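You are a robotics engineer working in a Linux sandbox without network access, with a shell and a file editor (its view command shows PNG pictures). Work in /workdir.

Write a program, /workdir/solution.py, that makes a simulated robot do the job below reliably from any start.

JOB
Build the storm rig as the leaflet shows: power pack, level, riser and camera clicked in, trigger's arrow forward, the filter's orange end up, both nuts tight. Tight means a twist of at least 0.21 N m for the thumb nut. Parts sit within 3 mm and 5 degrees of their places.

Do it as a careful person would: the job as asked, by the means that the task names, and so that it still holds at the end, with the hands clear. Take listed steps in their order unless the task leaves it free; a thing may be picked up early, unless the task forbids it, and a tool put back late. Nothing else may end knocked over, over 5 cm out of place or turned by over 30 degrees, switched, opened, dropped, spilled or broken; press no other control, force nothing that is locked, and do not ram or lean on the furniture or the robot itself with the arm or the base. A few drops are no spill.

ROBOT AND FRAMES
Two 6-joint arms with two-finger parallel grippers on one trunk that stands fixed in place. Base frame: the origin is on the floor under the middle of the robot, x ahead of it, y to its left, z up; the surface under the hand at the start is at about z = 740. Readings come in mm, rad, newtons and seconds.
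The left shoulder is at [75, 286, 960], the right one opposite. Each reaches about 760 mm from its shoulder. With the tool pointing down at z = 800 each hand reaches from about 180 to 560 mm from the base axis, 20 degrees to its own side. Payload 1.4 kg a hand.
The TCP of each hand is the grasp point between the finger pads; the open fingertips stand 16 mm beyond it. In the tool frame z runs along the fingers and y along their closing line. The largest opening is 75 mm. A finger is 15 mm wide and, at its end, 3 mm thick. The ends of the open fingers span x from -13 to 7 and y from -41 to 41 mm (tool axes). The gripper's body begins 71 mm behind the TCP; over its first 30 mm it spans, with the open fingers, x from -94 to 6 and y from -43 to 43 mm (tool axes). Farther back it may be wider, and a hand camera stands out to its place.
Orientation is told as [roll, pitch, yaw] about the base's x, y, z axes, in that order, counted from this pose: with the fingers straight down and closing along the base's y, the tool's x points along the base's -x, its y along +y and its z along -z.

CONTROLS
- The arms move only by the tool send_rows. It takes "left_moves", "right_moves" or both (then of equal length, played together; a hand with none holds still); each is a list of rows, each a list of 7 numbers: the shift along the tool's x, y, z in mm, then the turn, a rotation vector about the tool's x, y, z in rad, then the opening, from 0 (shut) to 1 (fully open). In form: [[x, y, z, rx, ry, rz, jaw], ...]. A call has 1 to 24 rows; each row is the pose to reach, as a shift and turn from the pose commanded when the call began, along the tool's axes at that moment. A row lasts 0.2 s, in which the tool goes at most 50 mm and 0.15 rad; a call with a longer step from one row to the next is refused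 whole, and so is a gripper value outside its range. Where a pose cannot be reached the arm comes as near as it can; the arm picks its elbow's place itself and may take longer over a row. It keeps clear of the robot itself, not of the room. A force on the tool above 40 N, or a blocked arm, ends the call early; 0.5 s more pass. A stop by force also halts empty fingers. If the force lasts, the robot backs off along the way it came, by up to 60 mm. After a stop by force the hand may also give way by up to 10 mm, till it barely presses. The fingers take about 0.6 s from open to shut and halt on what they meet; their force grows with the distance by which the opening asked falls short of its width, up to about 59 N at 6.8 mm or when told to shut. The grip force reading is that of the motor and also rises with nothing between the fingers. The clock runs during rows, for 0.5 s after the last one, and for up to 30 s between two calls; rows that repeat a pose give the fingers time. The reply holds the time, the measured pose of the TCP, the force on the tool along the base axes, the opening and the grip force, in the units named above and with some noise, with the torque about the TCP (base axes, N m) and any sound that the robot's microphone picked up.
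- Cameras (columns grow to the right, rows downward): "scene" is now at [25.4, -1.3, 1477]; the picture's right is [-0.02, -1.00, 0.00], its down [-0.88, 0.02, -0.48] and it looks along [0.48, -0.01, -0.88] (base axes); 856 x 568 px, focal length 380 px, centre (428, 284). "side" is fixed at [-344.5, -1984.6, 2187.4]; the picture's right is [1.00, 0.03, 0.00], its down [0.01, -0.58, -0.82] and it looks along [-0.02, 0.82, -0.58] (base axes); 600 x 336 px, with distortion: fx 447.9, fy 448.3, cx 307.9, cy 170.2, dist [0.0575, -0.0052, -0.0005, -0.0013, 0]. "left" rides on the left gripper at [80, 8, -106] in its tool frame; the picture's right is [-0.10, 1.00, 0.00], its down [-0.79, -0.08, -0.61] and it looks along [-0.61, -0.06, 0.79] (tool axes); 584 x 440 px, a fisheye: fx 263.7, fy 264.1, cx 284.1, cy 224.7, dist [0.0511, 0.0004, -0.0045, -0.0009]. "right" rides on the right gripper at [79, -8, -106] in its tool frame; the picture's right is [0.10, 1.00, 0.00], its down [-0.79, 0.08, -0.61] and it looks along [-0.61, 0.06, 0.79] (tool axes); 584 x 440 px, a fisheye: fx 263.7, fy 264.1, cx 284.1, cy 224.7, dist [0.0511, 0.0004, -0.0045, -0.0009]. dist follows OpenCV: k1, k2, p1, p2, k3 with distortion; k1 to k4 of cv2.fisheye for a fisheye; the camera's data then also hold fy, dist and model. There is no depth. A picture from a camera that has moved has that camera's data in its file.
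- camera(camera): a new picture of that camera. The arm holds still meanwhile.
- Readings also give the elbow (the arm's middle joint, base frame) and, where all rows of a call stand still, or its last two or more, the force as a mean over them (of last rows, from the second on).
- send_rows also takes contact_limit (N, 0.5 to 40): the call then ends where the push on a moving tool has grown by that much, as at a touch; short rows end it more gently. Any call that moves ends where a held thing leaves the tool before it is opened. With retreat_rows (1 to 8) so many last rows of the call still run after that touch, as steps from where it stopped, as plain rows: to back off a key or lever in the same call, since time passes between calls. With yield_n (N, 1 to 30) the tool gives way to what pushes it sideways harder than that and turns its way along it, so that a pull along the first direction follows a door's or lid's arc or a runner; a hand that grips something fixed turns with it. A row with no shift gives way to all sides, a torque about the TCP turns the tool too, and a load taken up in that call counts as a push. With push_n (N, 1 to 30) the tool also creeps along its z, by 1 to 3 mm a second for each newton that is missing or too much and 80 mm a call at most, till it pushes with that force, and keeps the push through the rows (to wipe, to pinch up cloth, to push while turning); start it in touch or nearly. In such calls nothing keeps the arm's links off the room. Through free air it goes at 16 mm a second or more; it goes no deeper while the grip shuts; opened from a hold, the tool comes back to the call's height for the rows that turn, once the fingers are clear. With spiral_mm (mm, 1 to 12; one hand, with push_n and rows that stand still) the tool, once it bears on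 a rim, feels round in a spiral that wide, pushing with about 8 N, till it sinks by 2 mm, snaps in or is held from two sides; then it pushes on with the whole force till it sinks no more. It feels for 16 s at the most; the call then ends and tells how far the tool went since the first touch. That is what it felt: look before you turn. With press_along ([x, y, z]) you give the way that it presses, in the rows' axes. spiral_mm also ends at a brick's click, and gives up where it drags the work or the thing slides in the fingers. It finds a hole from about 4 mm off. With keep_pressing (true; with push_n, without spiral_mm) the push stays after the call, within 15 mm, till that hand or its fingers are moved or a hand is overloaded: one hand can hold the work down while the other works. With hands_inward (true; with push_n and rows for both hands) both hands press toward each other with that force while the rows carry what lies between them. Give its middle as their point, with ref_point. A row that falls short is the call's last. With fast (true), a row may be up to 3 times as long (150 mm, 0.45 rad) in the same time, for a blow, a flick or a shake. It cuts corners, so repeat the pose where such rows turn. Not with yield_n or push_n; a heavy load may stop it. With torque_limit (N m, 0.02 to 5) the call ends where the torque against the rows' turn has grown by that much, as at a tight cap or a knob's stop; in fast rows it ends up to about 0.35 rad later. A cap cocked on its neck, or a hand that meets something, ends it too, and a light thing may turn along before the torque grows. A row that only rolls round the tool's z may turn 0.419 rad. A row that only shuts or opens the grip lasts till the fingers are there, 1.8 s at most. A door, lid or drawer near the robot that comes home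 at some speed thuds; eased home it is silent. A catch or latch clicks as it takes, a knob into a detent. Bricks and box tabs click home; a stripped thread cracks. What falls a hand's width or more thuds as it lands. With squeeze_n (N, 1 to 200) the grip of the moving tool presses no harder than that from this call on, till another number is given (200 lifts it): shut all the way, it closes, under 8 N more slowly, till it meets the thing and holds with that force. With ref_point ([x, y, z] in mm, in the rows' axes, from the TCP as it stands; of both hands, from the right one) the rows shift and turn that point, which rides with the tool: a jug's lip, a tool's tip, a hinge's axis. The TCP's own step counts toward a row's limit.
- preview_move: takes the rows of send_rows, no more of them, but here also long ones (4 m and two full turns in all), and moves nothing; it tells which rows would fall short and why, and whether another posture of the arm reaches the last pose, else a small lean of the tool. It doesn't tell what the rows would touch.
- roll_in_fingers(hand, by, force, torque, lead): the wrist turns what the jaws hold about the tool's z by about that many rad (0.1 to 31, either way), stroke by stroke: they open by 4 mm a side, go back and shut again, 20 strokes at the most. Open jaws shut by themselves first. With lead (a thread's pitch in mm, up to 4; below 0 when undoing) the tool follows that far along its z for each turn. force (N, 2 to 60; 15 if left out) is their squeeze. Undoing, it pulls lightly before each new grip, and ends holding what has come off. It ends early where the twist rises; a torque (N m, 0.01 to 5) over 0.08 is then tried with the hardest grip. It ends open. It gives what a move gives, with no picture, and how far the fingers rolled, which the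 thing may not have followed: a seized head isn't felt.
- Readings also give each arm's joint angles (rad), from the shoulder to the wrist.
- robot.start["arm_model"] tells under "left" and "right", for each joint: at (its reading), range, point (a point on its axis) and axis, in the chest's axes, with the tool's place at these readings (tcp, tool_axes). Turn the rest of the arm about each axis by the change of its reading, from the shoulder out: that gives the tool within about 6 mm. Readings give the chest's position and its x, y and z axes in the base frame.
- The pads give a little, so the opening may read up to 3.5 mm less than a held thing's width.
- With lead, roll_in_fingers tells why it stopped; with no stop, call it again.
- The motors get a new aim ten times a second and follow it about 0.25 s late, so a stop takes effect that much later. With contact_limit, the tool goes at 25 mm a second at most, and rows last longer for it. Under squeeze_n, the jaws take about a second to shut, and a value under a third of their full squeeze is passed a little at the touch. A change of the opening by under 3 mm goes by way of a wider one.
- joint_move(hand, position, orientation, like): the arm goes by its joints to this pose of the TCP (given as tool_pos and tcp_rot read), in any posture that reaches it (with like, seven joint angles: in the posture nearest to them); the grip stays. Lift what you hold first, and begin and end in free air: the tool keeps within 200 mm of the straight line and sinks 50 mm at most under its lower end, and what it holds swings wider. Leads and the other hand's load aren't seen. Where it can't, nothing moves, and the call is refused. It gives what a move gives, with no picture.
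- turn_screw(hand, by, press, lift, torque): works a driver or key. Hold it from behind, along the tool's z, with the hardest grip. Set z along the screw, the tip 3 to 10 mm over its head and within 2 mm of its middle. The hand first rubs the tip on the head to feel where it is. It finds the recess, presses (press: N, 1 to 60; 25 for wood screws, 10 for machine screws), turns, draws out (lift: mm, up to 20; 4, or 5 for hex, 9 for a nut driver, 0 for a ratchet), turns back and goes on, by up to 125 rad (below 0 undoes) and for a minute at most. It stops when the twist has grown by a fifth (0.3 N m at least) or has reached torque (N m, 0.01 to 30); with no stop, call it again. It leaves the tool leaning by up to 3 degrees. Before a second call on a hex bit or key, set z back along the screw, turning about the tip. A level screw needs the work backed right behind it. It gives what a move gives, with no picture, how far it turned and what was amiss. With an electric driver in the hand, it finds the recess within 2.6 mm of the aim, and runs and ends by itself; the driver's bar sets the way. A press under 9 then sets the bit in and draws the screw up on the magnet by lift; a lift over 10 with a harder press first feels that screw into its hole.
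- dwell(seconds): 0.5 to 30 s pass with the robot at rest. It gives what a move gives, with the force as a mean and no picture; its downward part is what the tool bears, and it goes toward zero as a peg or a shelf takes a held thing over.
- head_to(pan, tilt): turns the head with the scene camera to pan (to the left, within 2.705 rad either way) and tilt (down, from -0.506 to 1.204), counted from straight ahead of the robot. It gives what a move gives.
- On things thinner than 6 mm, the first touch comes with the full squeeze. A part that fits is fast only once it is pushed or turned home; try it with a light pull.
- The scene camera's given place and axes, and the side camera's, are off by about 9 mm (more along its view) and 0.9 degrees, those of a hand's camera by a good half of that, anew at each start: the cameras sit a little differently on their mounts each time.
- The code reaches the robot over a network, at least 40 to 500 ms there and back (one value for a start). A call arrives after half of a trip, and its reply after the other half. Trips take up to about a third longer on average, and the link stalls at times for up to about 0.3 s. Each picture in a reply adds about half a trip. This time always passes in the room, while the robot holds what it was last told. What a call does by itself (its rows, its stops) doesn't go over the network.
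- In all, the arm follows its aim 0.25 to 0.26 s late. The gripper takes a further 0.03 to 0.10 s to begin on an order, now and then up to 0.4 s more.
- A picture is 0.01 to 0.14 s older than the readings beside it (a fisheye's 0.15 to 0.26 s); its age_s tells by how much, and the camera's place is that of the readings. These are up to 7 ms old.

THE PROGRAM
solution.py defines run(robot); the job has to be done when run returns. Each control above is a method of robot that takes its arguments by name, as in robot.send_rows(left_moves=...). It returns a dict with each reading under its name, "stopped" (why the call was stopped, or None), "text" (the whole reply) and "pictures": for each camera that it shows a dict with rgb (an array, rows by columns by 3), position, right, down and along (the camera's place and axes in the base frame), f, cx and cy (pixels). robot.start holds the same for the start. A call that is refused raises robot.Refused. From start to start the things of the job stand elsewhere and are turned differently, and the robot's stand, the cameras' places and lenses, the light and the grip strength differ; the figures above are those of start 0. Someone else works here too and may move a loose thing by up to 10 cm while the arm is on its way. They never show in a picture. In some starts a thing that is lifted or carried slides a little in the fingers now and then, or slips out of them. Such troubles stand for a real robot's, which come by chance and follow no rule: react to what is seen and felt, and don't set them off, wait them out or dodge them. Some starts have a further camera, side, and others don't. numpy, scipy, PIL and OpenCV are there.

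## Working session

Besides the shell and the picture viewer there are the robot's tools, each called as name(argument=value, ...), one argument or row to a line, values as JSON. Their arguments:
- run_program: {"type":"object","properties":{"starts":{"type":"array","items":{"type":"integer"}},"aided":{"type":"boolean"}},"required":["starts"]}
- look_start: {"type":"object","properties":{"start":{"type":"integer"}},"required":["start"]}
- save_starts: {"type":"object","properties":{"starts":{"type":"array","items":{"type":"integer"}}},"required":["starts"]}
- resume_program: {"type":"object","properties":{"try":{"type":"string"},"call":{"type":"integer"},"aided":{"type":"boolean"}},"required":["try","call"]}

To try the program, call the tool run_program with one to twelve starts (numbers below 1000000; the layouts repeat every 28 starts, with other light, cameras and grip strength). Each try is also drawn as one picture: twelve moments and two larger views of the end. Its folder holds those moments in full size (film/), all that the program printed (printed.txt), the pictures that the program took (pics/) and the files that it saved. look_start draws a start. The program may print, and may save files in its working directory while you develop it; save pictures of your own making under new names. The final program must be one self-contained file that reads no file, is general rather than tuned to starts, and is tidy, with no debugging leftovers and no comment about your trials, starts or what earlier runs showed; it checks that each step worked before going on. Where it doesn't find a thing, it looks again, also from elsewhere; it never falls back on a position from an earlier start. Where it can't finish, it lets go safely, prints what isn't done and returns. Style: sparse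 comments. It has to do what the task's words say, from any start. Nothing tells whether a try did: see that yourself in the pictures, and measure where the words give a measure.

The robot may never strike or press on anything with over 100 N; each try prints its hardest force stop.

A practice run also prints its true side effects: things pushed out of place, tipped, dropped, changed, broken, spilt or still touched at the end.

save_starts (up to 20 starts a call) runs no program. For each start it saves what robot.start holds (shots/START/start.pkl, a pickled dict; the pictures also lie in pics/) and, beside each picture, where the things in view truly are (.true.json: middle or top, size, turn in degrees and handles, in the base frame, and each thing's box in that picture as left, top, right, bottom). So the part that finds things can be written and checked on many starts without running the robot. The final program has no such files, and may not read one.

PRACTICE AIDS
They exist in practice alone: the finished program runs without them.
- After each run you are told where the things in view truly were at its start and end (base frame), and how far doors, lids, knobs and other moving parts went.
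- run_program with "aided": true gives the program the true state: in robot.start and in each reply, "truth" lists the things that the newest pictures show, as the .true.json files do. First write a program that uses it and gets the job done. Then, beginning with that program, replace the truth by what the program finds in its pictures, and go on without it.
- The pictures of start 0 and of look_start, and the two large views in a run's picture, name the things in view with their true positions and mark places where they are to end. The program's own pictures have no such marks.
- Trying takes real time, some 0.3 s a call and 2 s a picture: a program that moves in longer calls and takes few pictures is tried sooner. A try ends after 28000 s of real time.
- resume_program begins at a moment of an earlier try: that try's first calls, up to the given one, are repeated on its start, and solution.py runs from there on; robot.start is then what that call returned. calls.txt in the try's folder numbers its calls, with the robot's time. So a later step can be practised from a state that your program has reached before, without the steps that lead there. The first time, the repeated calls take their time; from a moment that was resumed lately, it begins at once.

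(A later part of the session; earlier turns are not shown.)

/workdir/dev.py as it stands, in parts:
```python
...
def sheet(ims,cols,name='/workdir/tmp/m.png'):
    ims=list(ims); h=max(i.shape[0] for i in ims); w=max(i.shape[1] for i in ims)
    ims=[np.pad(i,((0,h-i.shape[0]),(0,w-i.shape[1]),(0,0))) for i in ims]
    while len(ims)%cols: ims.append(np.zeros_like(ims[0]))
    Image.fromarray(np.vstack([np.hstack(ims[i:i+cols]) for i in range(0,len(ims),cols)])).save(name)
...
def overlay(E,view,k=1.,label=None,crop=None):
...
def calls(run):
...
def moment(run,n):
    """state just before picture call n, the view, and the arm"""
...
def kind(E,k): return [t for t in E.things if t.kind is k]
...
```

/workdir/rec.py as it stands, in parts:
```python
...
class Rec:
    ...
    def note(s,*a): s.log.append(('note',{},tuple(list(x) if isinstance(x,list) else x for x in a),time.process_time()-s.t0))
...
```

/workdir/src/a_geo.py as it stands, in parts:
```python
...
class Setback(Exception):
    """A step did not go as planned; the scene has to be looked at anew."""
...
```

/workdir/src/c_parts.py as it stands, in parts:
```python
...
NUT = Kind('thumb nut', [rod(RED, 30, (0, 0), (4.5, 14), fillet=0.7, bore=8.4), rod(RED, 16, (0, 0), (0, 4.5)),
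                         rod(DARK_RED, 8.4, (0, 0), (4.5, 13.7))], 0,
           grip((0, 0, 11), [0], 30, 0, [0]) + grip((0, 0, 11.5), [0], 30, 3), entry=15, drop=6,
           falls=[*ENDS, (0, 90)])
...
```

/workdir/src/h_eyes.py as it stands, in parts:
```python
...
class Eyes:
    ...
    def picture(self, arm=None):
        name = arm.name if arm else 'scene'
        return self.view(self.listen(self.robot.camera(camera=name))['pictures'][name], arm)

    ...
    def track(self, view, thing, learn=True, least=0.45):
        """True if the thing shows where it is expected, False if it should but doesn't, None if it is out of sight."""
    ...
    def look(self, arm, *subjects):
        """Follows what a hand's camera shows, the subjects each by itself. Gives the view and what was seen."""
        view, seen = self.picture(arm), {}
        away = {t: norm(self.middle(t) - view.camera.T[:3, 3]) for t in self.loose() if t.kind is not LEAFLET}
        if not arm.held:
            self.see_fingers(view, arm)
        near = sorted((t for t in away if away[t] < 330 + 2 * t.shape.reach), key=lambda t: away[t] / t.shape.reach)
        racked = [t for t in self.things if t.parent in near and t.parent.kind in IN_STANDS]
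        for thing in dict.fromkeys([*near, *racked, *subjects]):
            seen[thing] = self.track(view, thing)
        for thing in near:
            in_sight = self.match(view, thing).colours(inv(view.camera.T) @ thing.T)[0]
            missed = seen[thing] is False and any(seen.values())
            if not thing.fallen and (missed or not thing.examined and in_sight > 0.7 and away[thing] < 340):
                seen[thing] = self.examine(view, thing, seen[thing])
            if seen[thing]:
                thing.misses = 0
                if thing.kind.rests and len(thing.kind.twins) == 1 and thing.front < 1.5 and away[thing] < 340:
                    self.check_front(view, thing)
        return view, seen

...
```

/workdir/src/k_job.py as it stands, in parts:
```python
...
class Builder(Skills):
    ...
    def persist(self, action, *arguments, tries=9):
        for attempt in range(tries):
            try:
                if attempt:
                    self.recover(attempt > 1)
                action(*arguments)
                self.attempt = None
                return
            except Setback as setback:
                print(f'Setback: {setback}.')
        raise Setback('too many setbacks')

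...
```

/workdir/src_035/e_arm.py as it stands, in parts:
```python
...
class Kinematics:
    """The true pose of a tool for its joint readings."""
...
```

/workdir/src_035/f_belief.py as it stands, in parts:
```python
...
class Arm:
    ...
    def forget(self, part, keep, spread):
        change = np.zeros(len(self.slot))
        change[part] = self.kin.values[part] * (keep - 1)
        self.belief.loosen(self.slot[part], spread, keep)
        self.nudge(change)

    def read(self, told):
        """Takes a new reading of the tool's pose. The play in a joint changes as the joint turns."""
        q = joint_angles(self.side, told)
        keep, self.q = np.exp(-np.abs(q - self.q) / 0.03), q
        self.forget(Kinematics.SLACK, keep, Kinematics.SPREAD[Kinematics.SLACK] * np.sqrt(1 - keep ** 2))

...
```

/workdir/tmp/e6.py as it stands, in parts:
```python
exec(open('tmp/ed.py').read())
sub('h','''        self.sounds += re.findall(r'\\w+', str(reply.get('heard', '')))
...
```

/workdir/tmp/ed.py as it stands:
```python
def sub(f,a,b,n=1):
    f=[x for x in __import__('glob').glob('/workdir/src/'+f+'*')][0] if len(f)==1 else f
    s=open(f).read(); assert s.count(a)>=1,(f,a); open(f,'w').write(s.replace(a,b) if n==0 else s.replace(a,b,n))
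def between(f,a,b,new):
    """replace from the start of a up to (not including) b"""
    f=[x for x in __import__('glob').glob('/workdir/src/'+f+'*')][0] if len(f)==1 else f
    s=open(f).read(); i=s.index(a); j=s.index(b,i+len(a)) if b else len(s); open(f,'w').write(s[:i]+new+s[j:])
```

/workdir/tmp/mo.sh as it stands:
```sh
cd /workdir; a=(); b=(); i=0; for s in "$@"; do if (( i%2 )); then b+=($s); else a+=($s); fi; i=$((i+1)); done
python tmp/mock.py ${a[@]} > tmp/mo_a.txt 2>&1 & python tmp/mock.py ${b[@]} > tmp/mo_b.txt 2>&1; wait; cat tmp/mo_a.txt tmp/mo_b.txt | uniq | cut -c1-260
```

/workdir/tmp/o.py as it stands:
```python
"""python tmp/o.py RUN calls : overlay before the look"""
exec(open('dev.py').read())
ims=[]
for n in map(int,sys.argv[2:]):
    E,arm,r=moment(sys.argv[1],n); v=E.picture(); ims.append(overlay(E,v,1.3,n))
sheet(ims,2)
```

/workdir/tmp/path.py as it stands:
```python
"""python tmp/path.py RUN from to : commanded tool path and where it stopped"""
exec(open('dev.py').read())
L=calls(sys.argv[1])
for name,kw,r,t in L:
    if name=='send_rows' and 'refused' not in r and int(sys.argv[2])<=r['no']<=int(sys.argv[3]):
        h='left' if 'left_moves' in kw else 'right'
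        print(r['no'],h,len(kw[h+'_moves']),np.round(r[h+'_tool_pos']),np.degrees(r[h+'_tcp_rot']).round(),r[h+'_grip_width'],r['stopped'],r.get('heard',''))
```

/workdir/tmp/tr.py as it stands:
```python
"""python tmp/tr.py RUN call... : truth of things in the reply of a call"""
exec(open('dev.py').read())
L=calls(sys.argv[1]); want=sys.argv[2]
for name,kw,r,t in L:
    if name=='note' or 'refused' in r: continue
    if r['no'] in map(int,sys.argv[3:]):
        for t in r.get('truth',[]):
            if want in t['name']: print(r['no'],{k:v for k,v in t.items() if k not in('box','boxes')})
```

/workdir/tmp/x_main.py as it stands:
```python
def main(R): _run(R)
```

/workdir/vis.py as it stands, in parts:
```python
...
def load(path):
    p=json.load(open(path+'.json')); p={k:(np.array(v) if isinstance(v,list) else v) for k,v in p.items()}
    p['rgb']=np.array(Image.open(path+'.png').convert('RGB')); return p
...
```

View /workdir/tmp/m.png

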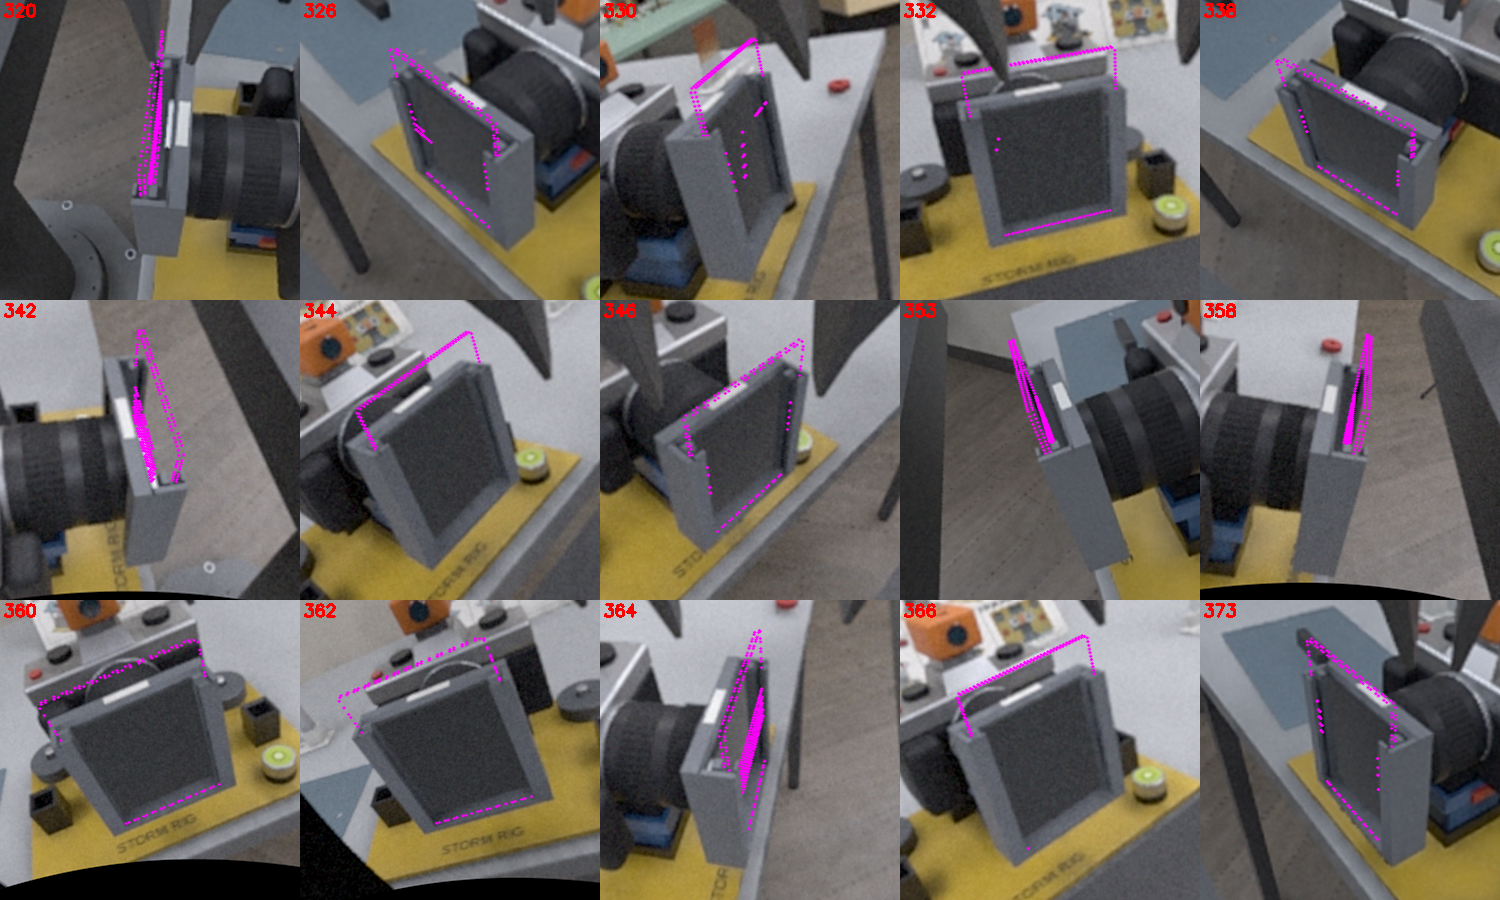

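```bash
cd /workdir && sed -n 172,180p runs/035_start87/calls.txt | cut -c1-120; python - <<'EOF'
exec(open('dev.py').read())
L=calls('035_start87')
print([(r['no'],name) for name,kw,r,t in L if name!='note' and 'no' in r and 170<r['no']<190])
EOF
```

```text
172 421.6 s send_rows
173 421.7 s camera
174 430.5 s send_rows
175 434.6 s send_rows
176 439.0 s send_rows
177 443.0 s send_rows
178 443.1 s camera
179 448.8 s send_rows
180 452.6 s send_rows
[(171, 'camera'), (172, 'send_rows'), (173, 'send_rows'), (174, 'camera'), (175, 'send_rows'), (176, 'send_rows'), (177, 'send_rows'), (178, 'send_rows'), (179, 'camera'), (180, 'send_rows'), (181, 'send_rows'), (182, 'camera'), (183, 'send_rows'), (184, 'send_rows'), (185, 'camera'), (186, 'send_rows'), (187, 'send_rows'), (188, 'send_rows'), (189, 'camera')]
```

```bash
cd /workdir && python tmp/o.py 035_start87 174 179 185 189; python show.py 035_start87 1 0 178 | grep -i refus
```

```text
99 REFUSED row 1 steps farther than a row can; nothing moved
99 PRINT Setback: a move was refused: row 1 steps farther than a row can; nothing moved.
```

View /workdir/tmp/m.png

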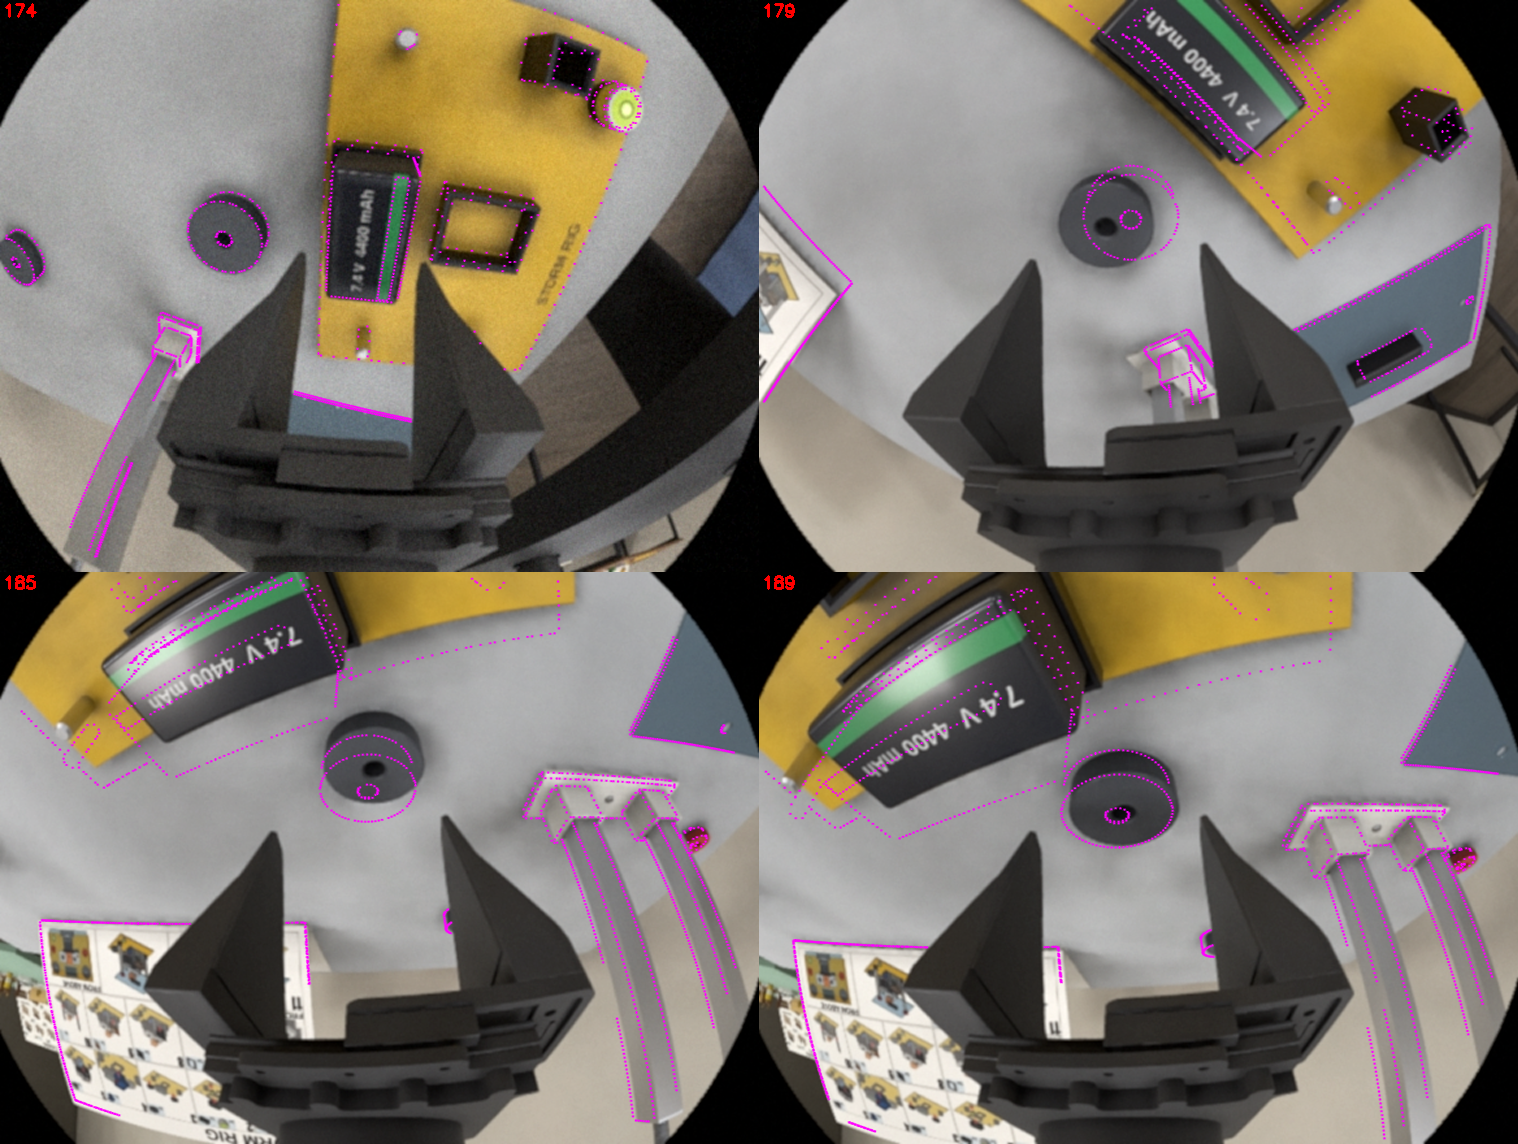

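```bash
cd /workdir && cat src/f_belief.py; cat tmp/mock2.out; cat > tmp/miss.py <<'EOF'
import glob,pickle,sys,re
for d in sorted(glob.glob('/workdir/runs/'+sys.argv[1])):
    L=pickle.load(open(d+'/calls.pkl','rb')); n=-1
    for name,kw,r,t in L:
        if name!='note': n+=1; continue
        if r[0]=='look' and (r[1].count('!')>=2 or 'FOUND' in r[1] or (r[1].count('!')==1 and len(r[1].split())==1)): print(d.split('_')[-1],n,r[1][:150])
EOF
python tmp/miss.py '035_*'
```

```text
# ---------------------------------------------------------------- what the robot believes

class Belief:
    """A Kalman filter over the small errors of every frame: arms, cameras and things."""

    def __init__(self):
        self.frames, self.P = [], np.zeros((0, 0))

    def add(self, frame, spread):
        first = len(self.P)
        self.frames.append(frame)
        self.P = block_diag(self.P, np.diag(np.square(spread)))
        return np.arange(first, len(self.P))

    def relation(self, frame, base=None):
        """How the errors move `frame` against `base`, along the frame's own axes."""
        return adjoint(inv(frame.T)) @ (frame.jacobian() - (base.jacobian() if base else 0))

    def spread(self, frame, base=None):
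        H = self.relation(frame, base)
        return H @ self.P @ H.T

    def correct(self, H, prior, shift, posterior):
        """Takes in that the quantity H, expected within `prior`, lies at `shift`, within `posterior`."""
        gain = self.P @ H.T @ np.linalg.inv(prior)
        self.P -= gain @ (prior - posterior) @ gain.T
        self.P = (self.P + self.P.T) / 2
        change = gain @ shift
        for frame in self.frames:
            frame.nudge(change[frame.slot])

    def measure(self, H, miss, noise):
        S, N = H @ self.P @ H.T, np.diag(np.square(noise))
        self.correct(H, S + N, miss, 0 * N)

    def loosen(self, slot, spread, keep=1.0):
        """`spread` holds standard deviations, or a matrix with one column for each source of doubt."""
        keep, root = np.broadcast_to(keep, len(slot)), np.diag(spread) if np.ndim(spread) == 1 else spread
        self.P[slot] *= keep[:, None]
        self.P[:, slot] *= keep
        self.P[np.ix_(slot, slot)] += root @ root.T


class Frame:
    """A pose on a parent frame, or in the room."""

    def __init__(self, belief, local, spread, parent=None):
        self.belief, self.local, self.parent = belief, local, parent
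        self.slot = belief.add(self, spread)

    @property
    def T(self):
        return self.parent.T @ self.local if self.parent else self.local

    def jacobian(self):
        J = self.parent.jacobian() if self.parent else np.zeros((6, len(self.belief.P)))
        J[:, self.slot] += adjoint(self.T)
        return J

    def nudge(self, change):
        self.local = self.local @ twist(change)

    def reset(self, parent, local, spread):
        self.parent, self.local = parent, local
        self.belief.loosen(self.slot, spread, keep=0)

    def rides_on(self, other):
        return self is other or isinstance(self.parent, Frame) and self.parent.rides_on(other) or self.parent is other


class Thing(Frame):
    def __init__(self, belief, kind):
        super().__init__(belief, np.eye(4), np.zeros(6))
        self.kind, self.shape = kind, kind.shape
        self.known = self.examined = self.fallen = self.astray = False
        self.misses, self.front, self.not_at, self.haunts, self.setbacks = 0, 0.0, [], [], Counter()

    def lose(self, fallen=False):
        self.reset(None, self.T, np.zeros(6))
        self.known, self.misses, self.front = False, 0, 0.0
        self.fallen = self.astray = self.fallen or fallen

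    def question(self):
        """Has it looked for anew, also where it was thought to lie."""
        self.haunts = [self.T]
        self.lose(fallen=True)

    def shows_poorly(self):
        return self.fallen and self.setbacks.total() > 2

    def doubt(self, base):
        """By how much its outside may lie off against another frame, in mm."""
        v = np.diag(self.belief.spread(self, base))
        return 1.5 * np.sqrt(v[:2].max() + (0 if self.kind.round else v[5] * self.shape.hi[:2].max() ** 2))


class Arm:
    def __init__(self, belief, name):
        self.belief, self.name, self.side = belief, name, 1 if name == 'right' else -1
        self.kin = Kinematics(self.side, Kinematics.MEAN)
        self.slot = belief.add(self, Kinematics.SPREAD)
        self.q, self.opening, self.jaw = np.zeros(6), FULL_OPENING, FULL_OPENING
        self.held = self.grip = self.camera = None
        self.aim, self.failures, self.sure = np.eye(4), 0, True
        self.nudge(0)
        self.grasp = Frame(belief, np.eye(4), np.zeros(6), self)

    def nudge(self, change):
        self.kin = Kinematics(self.side, self.kin.values + change)
        self.T, self.rates = self.kin.frames(self.q)[3], None

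    def jacobian(self):
        if self.rates is None:
            others = Kinematics(self.side, self.kin.values + 1e-5 * np.eye(len(self.slot)))
            self.rates = untwist(others.frames(self.q)[3] @ inv(self.T)).T / 1e-5
        J = np.zeros((6, len(self.belief.P)))
        J[:, self.slot] = self.rates
        return J

    def forget(self, part, keep, spread):
        change = np.zeros(len(self.slot))
        change[part] = self.kin.values[part] * (keep - 1)
        self.belief.loosen(self.slot[part], spread, keep)
        self.nudge(change)

    def read(self, told):
        """Takes a new reading of the tool's pose. The play in a joint changes as the joint turns."""
        q = joint_angles(self.side, told)
        keep, self.q = np.exp(-np.abs(q - self.q) / 0.03), q
        self.forget(Kinematics.SLACK, keep, Kinematics.SPREAD[Kinematics.SLACK] * np.sqrt(1 - keep ** 2))

    def bear(self, mass):
        self.forget(Kinematics.LOAD, 0.0, 0.015 * mass * (Kinematics.SPREAD[Kinematics.SAG] > 0))

    def holds(self):
        width = self.grip.width
        return max(width - (4.5 if self.grip.fine else 7), 0.35) < self.opening < width + (2.5 if self.grip.fine else 8)

    def told(self, q):
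        return link_frames(self.side, q)[3]


PACK 1 180 s0 L13 [ 619. -382.] ok r48[10] PASSl10 3s
PACK 1 180 s1 L8 [ 548. -255.] ok ~came r36[9] PASSl9 5s
PACK 2 90 s0 L23 [ 399. -181.] ok r21[8] PASSl8 2s
PACK 2 90 s1 L12 [ 536. -178.] ok l50[11] PASSr11 2s
PACK 3 90 s0 L22 [ 289. -223.] ok r40[2] 1s
PACK 3 90 s1 L15 [595.  88.] ok r61[12] >0 r0[0] 2s
PACK 4 90 s0 L20 [544. -49.] ok r41[16] PASSl16 >0 l10[0] 3s
PACK 4 90 s1 L19 [ 461. -388.] ok r6[16] PASSl16 >0 l20[1] 3s
PACK 5 90 s0 L18 [ 543. -237.] ok r48[11] >0 r10[1] 2s
PACK 5 90 s1 L7 [ 542. -111.] ok l38[11] PASSr11 2s
RISER 1 180 s0 L13 [ 318. -291.] ok l41[10] PASSr10 3s
RISER 1 180 s1 L8 [ 231. -271.] ok l37[8] PASSr8 3s
RISER 2 76 s0 L23 [ 295. -188.] ok r15[12] >0 r0[2] 3s
RISER 2 76 s1 L12 [ 340. -320.] ok r33[15] PASSl15 >0 l20[1] 4s
RISER 3 81 s0 L22 [ 459. -383.] ok r40[14] PASSl14 3s
RISER 3 81 s1 L15 [ 368. -460.] ok r31[4] 1s
RISER 4 76 s0 L20 [ 405. -233.] ok r17[9] >0 r0[1] 2s
start111 194 !stan0.38/4 weig0.85/2 post0.64/1 !post0.35/3
start84 27 !plat0.06/11 roof0.96/4 came0.66/5 weig0.85/1 nut0.88/0 FOUND plat 55mm 2deg
start86 223 !weig0.11/4
start86 227 stan0.54/6 plat0.48/4 !weig0.11/6 ?post0.30/0 FOUND weig 45mm 14deg
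start87 179 !plat0.15/15 roof0.47/4 ?stan0.23/1 !weig0.03/0 FOUND plat 13mm 0deg FOUND weig 12mm 5deg
start87 185 !plat0.11/29 stan0.71/6 !weig0.49/121 post0.95/1 post0.92/3 FOUND weig 14mm 13deg
start87 197 roof0.70/1 !plat0.11/23 stan0.73/8 nut0.64/8 post0.95/1 post0.91/2 FOUND plat 15mm 0deg
start88 194 plat0.58/28 !came0.40/0 !rise0.27/0
start88 411 !plat0.11/3
start88 606 !nut0.00/0
start93 13 plat0.75/1 came0.64/1 weig0.97/3 pack0.81/4 weig0.90/2 nut0.89/2 FOUND pack 1mm 0deg
start93 174 plat0.55/5 came0.67/2 hold0.77/2 stan0.50/0 nut0.84/0 !filt0.45/4 !filt0.38/1
start94 263 !plat0.39/1 roof0.75/1 !came0.12/0
start94 266 !plat0.42/1 roof0.79/1 !trig0.38/21
start94 270 !plat0.36/3
start94 295 !plat0.45/1 roof0.97/3 !trig0.27/6 FOUND plat 1mm 0deg
start94 299 !plat0.38/4
start94 328 !plat0.37/3
start94 357 !plat0.36/8
start94 374 !plat0.38/7 !trig0.40/0
start94 384 !plat0.39/5
start94 519 !plat0.29/3 roof0.94/2 !filt0.26/35
start96 54 plat0.85/1 came0.73/15 !nut0.00/0 FOUND nut 51mm 14deg
start96 306 !stan0.43/2 hold0.68/3 trig0.78/1 filt0.55/3 !filt0.09/0
start96 759 !plat0.00/0 !nut0.01/2
start96 762 !plat0.01/0 !nut0.05/3
start96 770 !plat0.03/1
start96 774 !plat0.02/1
start96 779 !plat0.00/0
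start96 786 !plat0.03/1
start96 791 !plat0.04/0
start96 793 !plat0.04/1
start96 835 !stan0.37/12
```

```bash
cd /workdir && python - <<'EOF'
exec(open('tmp/ed.py').read())
sub('h','''            seen[thing] = self.track(view, thing)
        for thing in near:
''','''            seen[thing] = self.track(view, thing)
        verdicts = Counter(seen.values())
        if verdicts[False] > max(verdicts[True], 1):
            # When most things seem to have moved, it is the arm that stands off its reading.
            arm.forget(Kinematics.SLACK, 1.0, 4 * Kinematics.SPREAD[Kinematics.SLACK])
            seen = {thing: verdict or self.track(view, thing) for thing, verdict in seen.items()}
        for thing in near:
''')
EOF
cat > tmp/d3.py <<'EOF'
exec(open('dev.py').read())
for run,n in (('035_start87',179),('035_start94',263),('035_start94',266),('035_start88',194)):
    E,arm,r=moment(run,n); T=arm.T; P=E.plate.T; v,seen=E.look(arm); print(TR,(arm.T-T)[:3,3],(E.plate.T-P)[:3,3])
EOF
python tmp/d3.py; python show.py 035_start87 2 684 712 | cut -c1-170
```

```text
['!plat0.15/15', 'roof0.47/4', '?stan0.23/1', '!weig0.03/0', '?plat0.69/46', '?stan0.28/4', 'weig0.90/14'] [-9.32  4.24 -4.51] [ 0.05 -0.01 -0.  ]
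['!plat0.39/1', 'roof0.75/1'] [ 0.52 -0.26  0.52] [ 0. -0.  0.]
['!plat0.42/1', 'roof0.79/1'] [0.39 0.29 0.7 ] [0. 0. 0.]
['plat0.58/28', '!came0.40/0', '!rise0.27/0', '!came0.41/1', '!rise0.26/2'] [ 0.57 -3.76  2.54] [0.04 0.03 0.01]
== 035_start87
685 look plat0.75/0 nut0.64/1
685 step 14 thumb nut left 0.0 0.7 False
690 look ?stan0.28/26 !nut0.04/1
690 PRINT Setback: the thumb nut does not stand as expected.
693 survey plat0.88/5 leaf0.89/10 nut0.93/6
693 step 14 thumb nut left 0.0 3.7 False
695 look ?stan0.27/14 !nut0.01/0
695 PRINT Setback: the thumb nut does not stand as expected.
698 survey plat0.89/5 leaf0.89/10 nut0.93/6
698 step 14 thumb nut left 0.0 6.7 False
701 look ?stan0.20/2 !nut0.07/1
701 PRINT Setback: the thumb nut does not stand as expected.
703 PRINT Setback: the left arm fell short of its way.
705 survey plat0.89/5 leaf0.89/10
708 look stan0.57/20
708 guesses [595.7 311.1 745.1] [(0.92, [596.0, 315.0, 746.0], 0), (0.9, [596.0, 315.0, 746.0], 0), (0.69, [598.0, 315.0, 749.0], 179)]
710 look plat0.60/15 !stan0.26/5 nut0.66/1
712 look stan0.61/4 nut0.78/45
712 decide thumb nut [(0.83, 2), (0.76, 1), (0.75, 1), (0.82, 0), (0.46, 178), (0.55, 180), (0.76, 2), (0.82, 0), (0.74, 2), (0.5, 178), (0.51, 180), (0.74, 2), (0.76, 1)
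712 step 14 thumb nut left 34.0 13.4 True
```

```bash
cd /workdir && cat > tmp/d3.py <<'EOF'
exec(open('dev.py').read())
ims=[]
for run,n in (('035_start87',179),('035_start87',691),('035_start87',696),('035_start87',702),('035_start87',713)):
    E,arm,r=moment(run,n); ims.append(overlay(E,E.picture(),1.0,n)); T=arm.T; P=E.plate.T; v,seen=E.look(arm); print(arm.q,TR,(arm.T-T)[:3,3],arm.kin.values[:12]*57)
sheet(ims,3)
EOF
python tmp/d3.py; python tmp/tr.py 035_start87 nut 690 | cut -c1-100
```

```text
[0.46 1.17 0.64 1.19 1.53 1.6 ] ['!plat0.15/15', 'roof0.47/4', '?stan0.23/1', '!weig0.03/0', '?plat0.69/46', '?stan0.28/4', 'weig0.90/14'] [-9.32  4.24 -4.51] [ 0.43  0.7  -1.31  7.92  1.59 -1.56  0.    0.03  0.96  0.99  1.49  0.  ]
[-0.14  1.12  0.75  1.15  1.53  1.7 ] ['?stan0.28/26', '!nut0.04/1'] [ 0. -0. -0.] [ 0.46  1.44 -1.23  7.62  1.67 -1.64  0.   -0.2   0.9   0.89  3.4   0.  ]
[-0.13  1.11  0.79  1.13  1.54  1.7 ] ['?stan0.27/14', '!nut0.01/0'] [ 0. -0. -0.] [ 0.46  1.44 -1.23  7.62  1.67 -1.64  0.   -0.2   0.9   0.89  3.4   0.  ]
[-0.13  1.12  0.76  1.15  1.53  1.71] ['?stan0.20/2', '!nut0.07/1'] [ 0. -0. -0.] [ 0.46  1.44 -1.23  7.62  1.67 -1.64  0.   -0.2   0.9   0.89  3.4   0.  ]
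[-0.08  1.    0.99  0.86  1.42 -0.61] ['stan0.61/4', 'nut0.78/45'] [0.18 0.68 0.6 ] [ 0.39  1.33 -1.22  7.72  1.73 -1.66  0.   -0.13  0.83  0.75  3.56  0.  ]
690 {'name': 'thumb nut', 'centre': [600.0, 320.0, 747.0], 'size': [30.0, 30.0, 14.0], 'yaw': 123.0,
690 {'name': 'thumb nut', 'centre': [397.0, -134.0, 945.0], 'size': [30.0, 30.0, 14.0], 'yaw': 141.0
```

View /workdir/tmp/m.png

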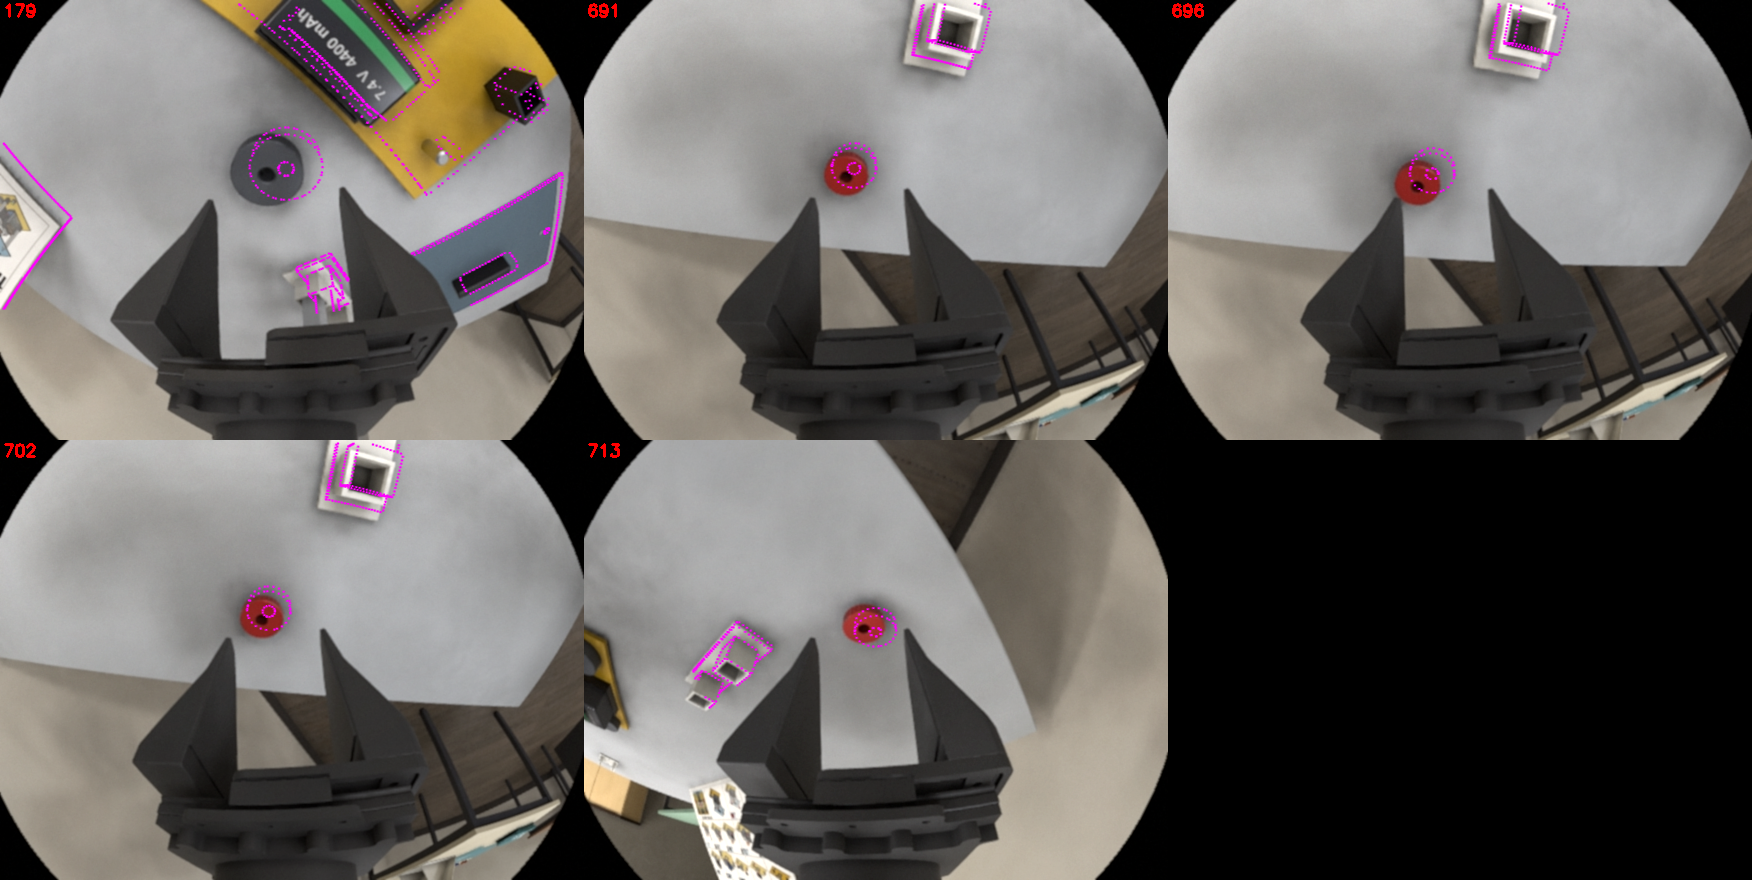

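```bash
cd /workdir && python - <<'EOF'
exec(open('tmp/ed.py').read())
sub('h',"missed = seen[thing] is False and any(seen.values())","missed = seen[thing] is False and (any(seen.values()) or thing in subjects and thing is not self.plate)")
EOF
cat > tmp/d3.py <<'EOF'
exec(open('dev.py').read())
for run,n in (('035_start87',691),('035_start87',696),('035_start87',702)):
    E,arm,r=moment(run,n); t=[t for t in kind(E,NUT) if t.parent is None][0]; v,seen=E.look(arm,t); print(TR)
EOF
python tmp/d3.py; python show.py 035_start87 3 700 705 | cut -c1-170;  python tmp/path.py 035_start87 701 704 | cut -c1-150; python show.py 035_start96 3 464 474 | cut -c1-170; python tmp/path.py 035_start96 467 472 | cut -c1-150; tail -n +18 tmp/mock2.out
```

```text
['?stan0.28/26', '!nut0.04/1', 'FOUND nut 7mm 107deg']
['?stan0.27/14', '!nut0.01/0', 'FOUND nut 11mm 118deg']
['?stan0.20/2', '!nut0.07/1', 'FOUND nut 7mm 99deg']
== 035_start87
700 l 12  [604. 320.4 822.5] F [-1. -0. -0.] w 47.5 
701 look ?stan0.20/2 !nut0.07/1
701 PRINT Setback: the thumb nut does not stand as expected.
702 l 13  [322.7 588.9 1017.8] F [1. 2. 1.] w 47.5 
703 l 12  [136. 564. 1057.3] F [1. 2. 0.] w 47.5 
703 PRINT Setback: the left arm fell short of its way.
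704 l 8  [70.4 519.7 1005. ] F [-0. 0. -0.] w 47.5 
705 survey plat0.89/5 leaf0.89/10
701 left 12 [604. 320. 822.] [ -6.   3. 105.] 47.5 None 
703 left 13 [ 323.  589. 1018.] [-8. -6. 95.] 47.5 None 
704 left 12 [ 136.  564. 1057.] [ -2. -10.  88.] 47.5 None 
== 035_start96
464 l 4  [295.4 -37.2 975. ] F [-0. 1. -1.] w 15.3 
465 look plat0.64/3
465 held post0.58/0
466 r 15  [255.1 -160.5 1159.8] F [0. -1. -2.] w 9.9 
467 r 15  [213.8 -39.2 962.7] F [-0. -2. -1.] w 9.9 
468 look plat0.64/2 roof0.87/0
468 held post0.55/8
468 witness [2.1 -0. 4.4 0.6 -2.5 2.3]
469 r 19  [190. -352.6 1199.3] F [0. 0. -1.] w 9.9 
470 r 19  [180.8 -357.8 1200.5] F [0. -0. -0.] w 9.9 
470 PRINT Setback: the right arm fell short of its way.
471 survey plat0.72/3 roof0.97/4 leaf0.72/15 nut0.92/0
472 r 16  [75.3 -532.7 1005.4] F [-0. 1. -0.] w 9.9 
473 l 5  [296.8 -39.5 981.4] F [-2. 2. -2.] w 15.3 
474 look plat0.61/3
474 held post0.66/2
467 right 15 [214. -39. 963.] [ -4. -40. -11.] 9.9 None 
469 right 19 [ 190. -353. 1199.] [ 48. -44. -94.] 9.9 None 
470 right 19 [ 181. -358. 1200.] [ 49. -44. -97.] 9.9 None 
472 right 16 [  75. -533. 1005.] [ -0.  -8. -85.] 9.9 None 
RISER 4 76 s1 L19 [ 262. -405.] ok r17[10] >0 r20[1] 2s
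RISER 5 76 s0 L18 [ 282. -318.] ok r4[9] PASSl9 2s
RISER 5 76 s1 L7 [ 466. -306.] ok r28[9] PASSl9 2s
TRIGGER 1 180 s0 L13 [ 372. -387.] ok r36[8] PASSl8 3s
TRIGGER 1 180 s1 L8 [ 423. -202.] ok r25[8] PASSl8 3s
TRIGGER 2 90 s0 L23 [ 325. -202.] ok r46[15] PASSl15 3s
TRIGGER 2 90 s1 L12 [ 547. -321.] ok r8[11] PASSl11 2s
TRIGGER 3 90 s0 L22 [ 320. -400.] ok r4[14] PASSl14 >0 r38[1] 4s
TRIGGER 3 90 s1 L15 [ 362. -243.] ok r2[23] >37 r27[6] >0 r10[0] 3s
TRIGGER 4 90 s0 L20 [559. -59.] ok l39[9] PASSr9 3s
TRIGGER 4 90 s1 L19 [ 222. -611.] ok r10[18] >90 r40[2] >0 r10[0] 3s
TRIGGER 5 90 s0 L18 [ 474. -360.] ok r53[9] >0 r10[0] 1s
TRIGGER 5 90 s1 L7 [ 472. -468.] ok r47[16] PASSl16 2s
TRIGGER 6 37 s0 L12 [ 593. -391.] ok r47[6] >0 r10[0] 1s
TRIGGER 6 37 s1 L15 [ 285. -372.] ok r2[9] >0 r10[0] 1s
TRIGGER 7 37 s0 L26 [ 372. -436.] ok r17[6] >0 r10[0] 1s
TRIGGER 7 37 s1 L2 [ 578. -400.] ok r12[8] >0 r10[0] 2s
LEVEL 1 180 s0 L13 [ 356. -541.] ok r6[11] PASSl11 3s
LEVEL 1 180 s1 L8 [250. -31.] ok l21[14] PASSr14 2s
LEVEL 2 62 s0 L23 [ 321. -234.] ok r18[19] >62 l74[1] 6s
LEVEL 2 62 s1 L12 [ 293. -283.] ok r19[12] >0 r0[1] 3s
LEVEL 3 90 s0 L22 [ 534. -287.] ok r40[23] >62 r45[1] 4s
LEVEL 3 90 s1 L15 [422. 436.] ok l48[14] >0 l0[1] 2s
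NUT 1 180 s0 L13 [ 292. -411.] ok r38[20] PASSl20 >0 r0[1] 4s
NUT 1 180 s1 L8 [514.  61.] ok l20[22] PASSr22 >0 r0[1] 4s
NUT 2 90 s0 L23 [ 263. -111.] ok r27[28] >90 r42[11] >0 r0[1] 3s
NUT 2 90 s1 L12 [ 367. -355.] ok r10[18] PASSl18 >0 r0[1] 5s
```

```bash
cd /workdir && pgrep -fa mock; python tmp/lint.py; python mk.py tmp/x_main.py; bash tmp/mo2.sh 3 17 2>&1 | cut -c1-250; cat tmp/mo2.sh; cat mk.py
```

```text
arity passed.add((a, b))
unused: ['EX', 'measure']
long lines: 23 164
3  (440,-218,-84)->(383,0,-75)~roof ~roof ~nut pac:r20[9]> DRAGweig wei:l50[9]> tri:r35[12]> <4.2> nut:r0> <4.2> | 319c 2654r 135p 36s
17  (463,-132,-98)->(391,0,-90)~nut~nut ~nut ~nut pac:r30> tri:r0> hol:r64[12]> <4.2> <4.2> | 305c 2787r 128p 28s
cd /workdir; bash tmp/mo.sh "$@" | sed -E 's/(lev|pac|wei|ris|cam|tri|hol|fil|pos|roo|nut):[lr][0-9]+ //g' | cut -c1-220
"""python mk.py [devfile] -> solution.py = src + recorder + devfile"""
import sys,glob
s=''.join(open(f).read() for f in sorted(glob.glob('src/*.py'))).rstrip()+'\n'
if len(sys.argv)>1:
    s+=open('rec.py').read()+open(sys.argv[1]).read()
open('solution.py','w').write(s)
```

```bash
cd /workdir && python - <<'EOF'
exec(open('tmp/ed.py').read())
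sub('k','''            except Setback as setback:
                print(f'Setback: {setback}.')
        raise Setback('too many setbacks')''','''            except (Setback, ValueError, IndexError) as setback:
                self.note('trace', '' if isinstance(setback, Setback) else traceback.format_exc()[-700:])
                print(f'Setback: {setback}.')
        raise Setback('too many setbacks')''')
EOF
grep -n "trace" show.py tmp/sd.py | head -3; python tmp/lint.py; python mk.py tmp/x_main.py; rm -rf src_036; cp -r src src_036; pgrep -fa mock
```

```text
undefined traceback in persist
arity passed.add((a, b))
unused: ['EX', 'measure']
long lines: 23 164
```

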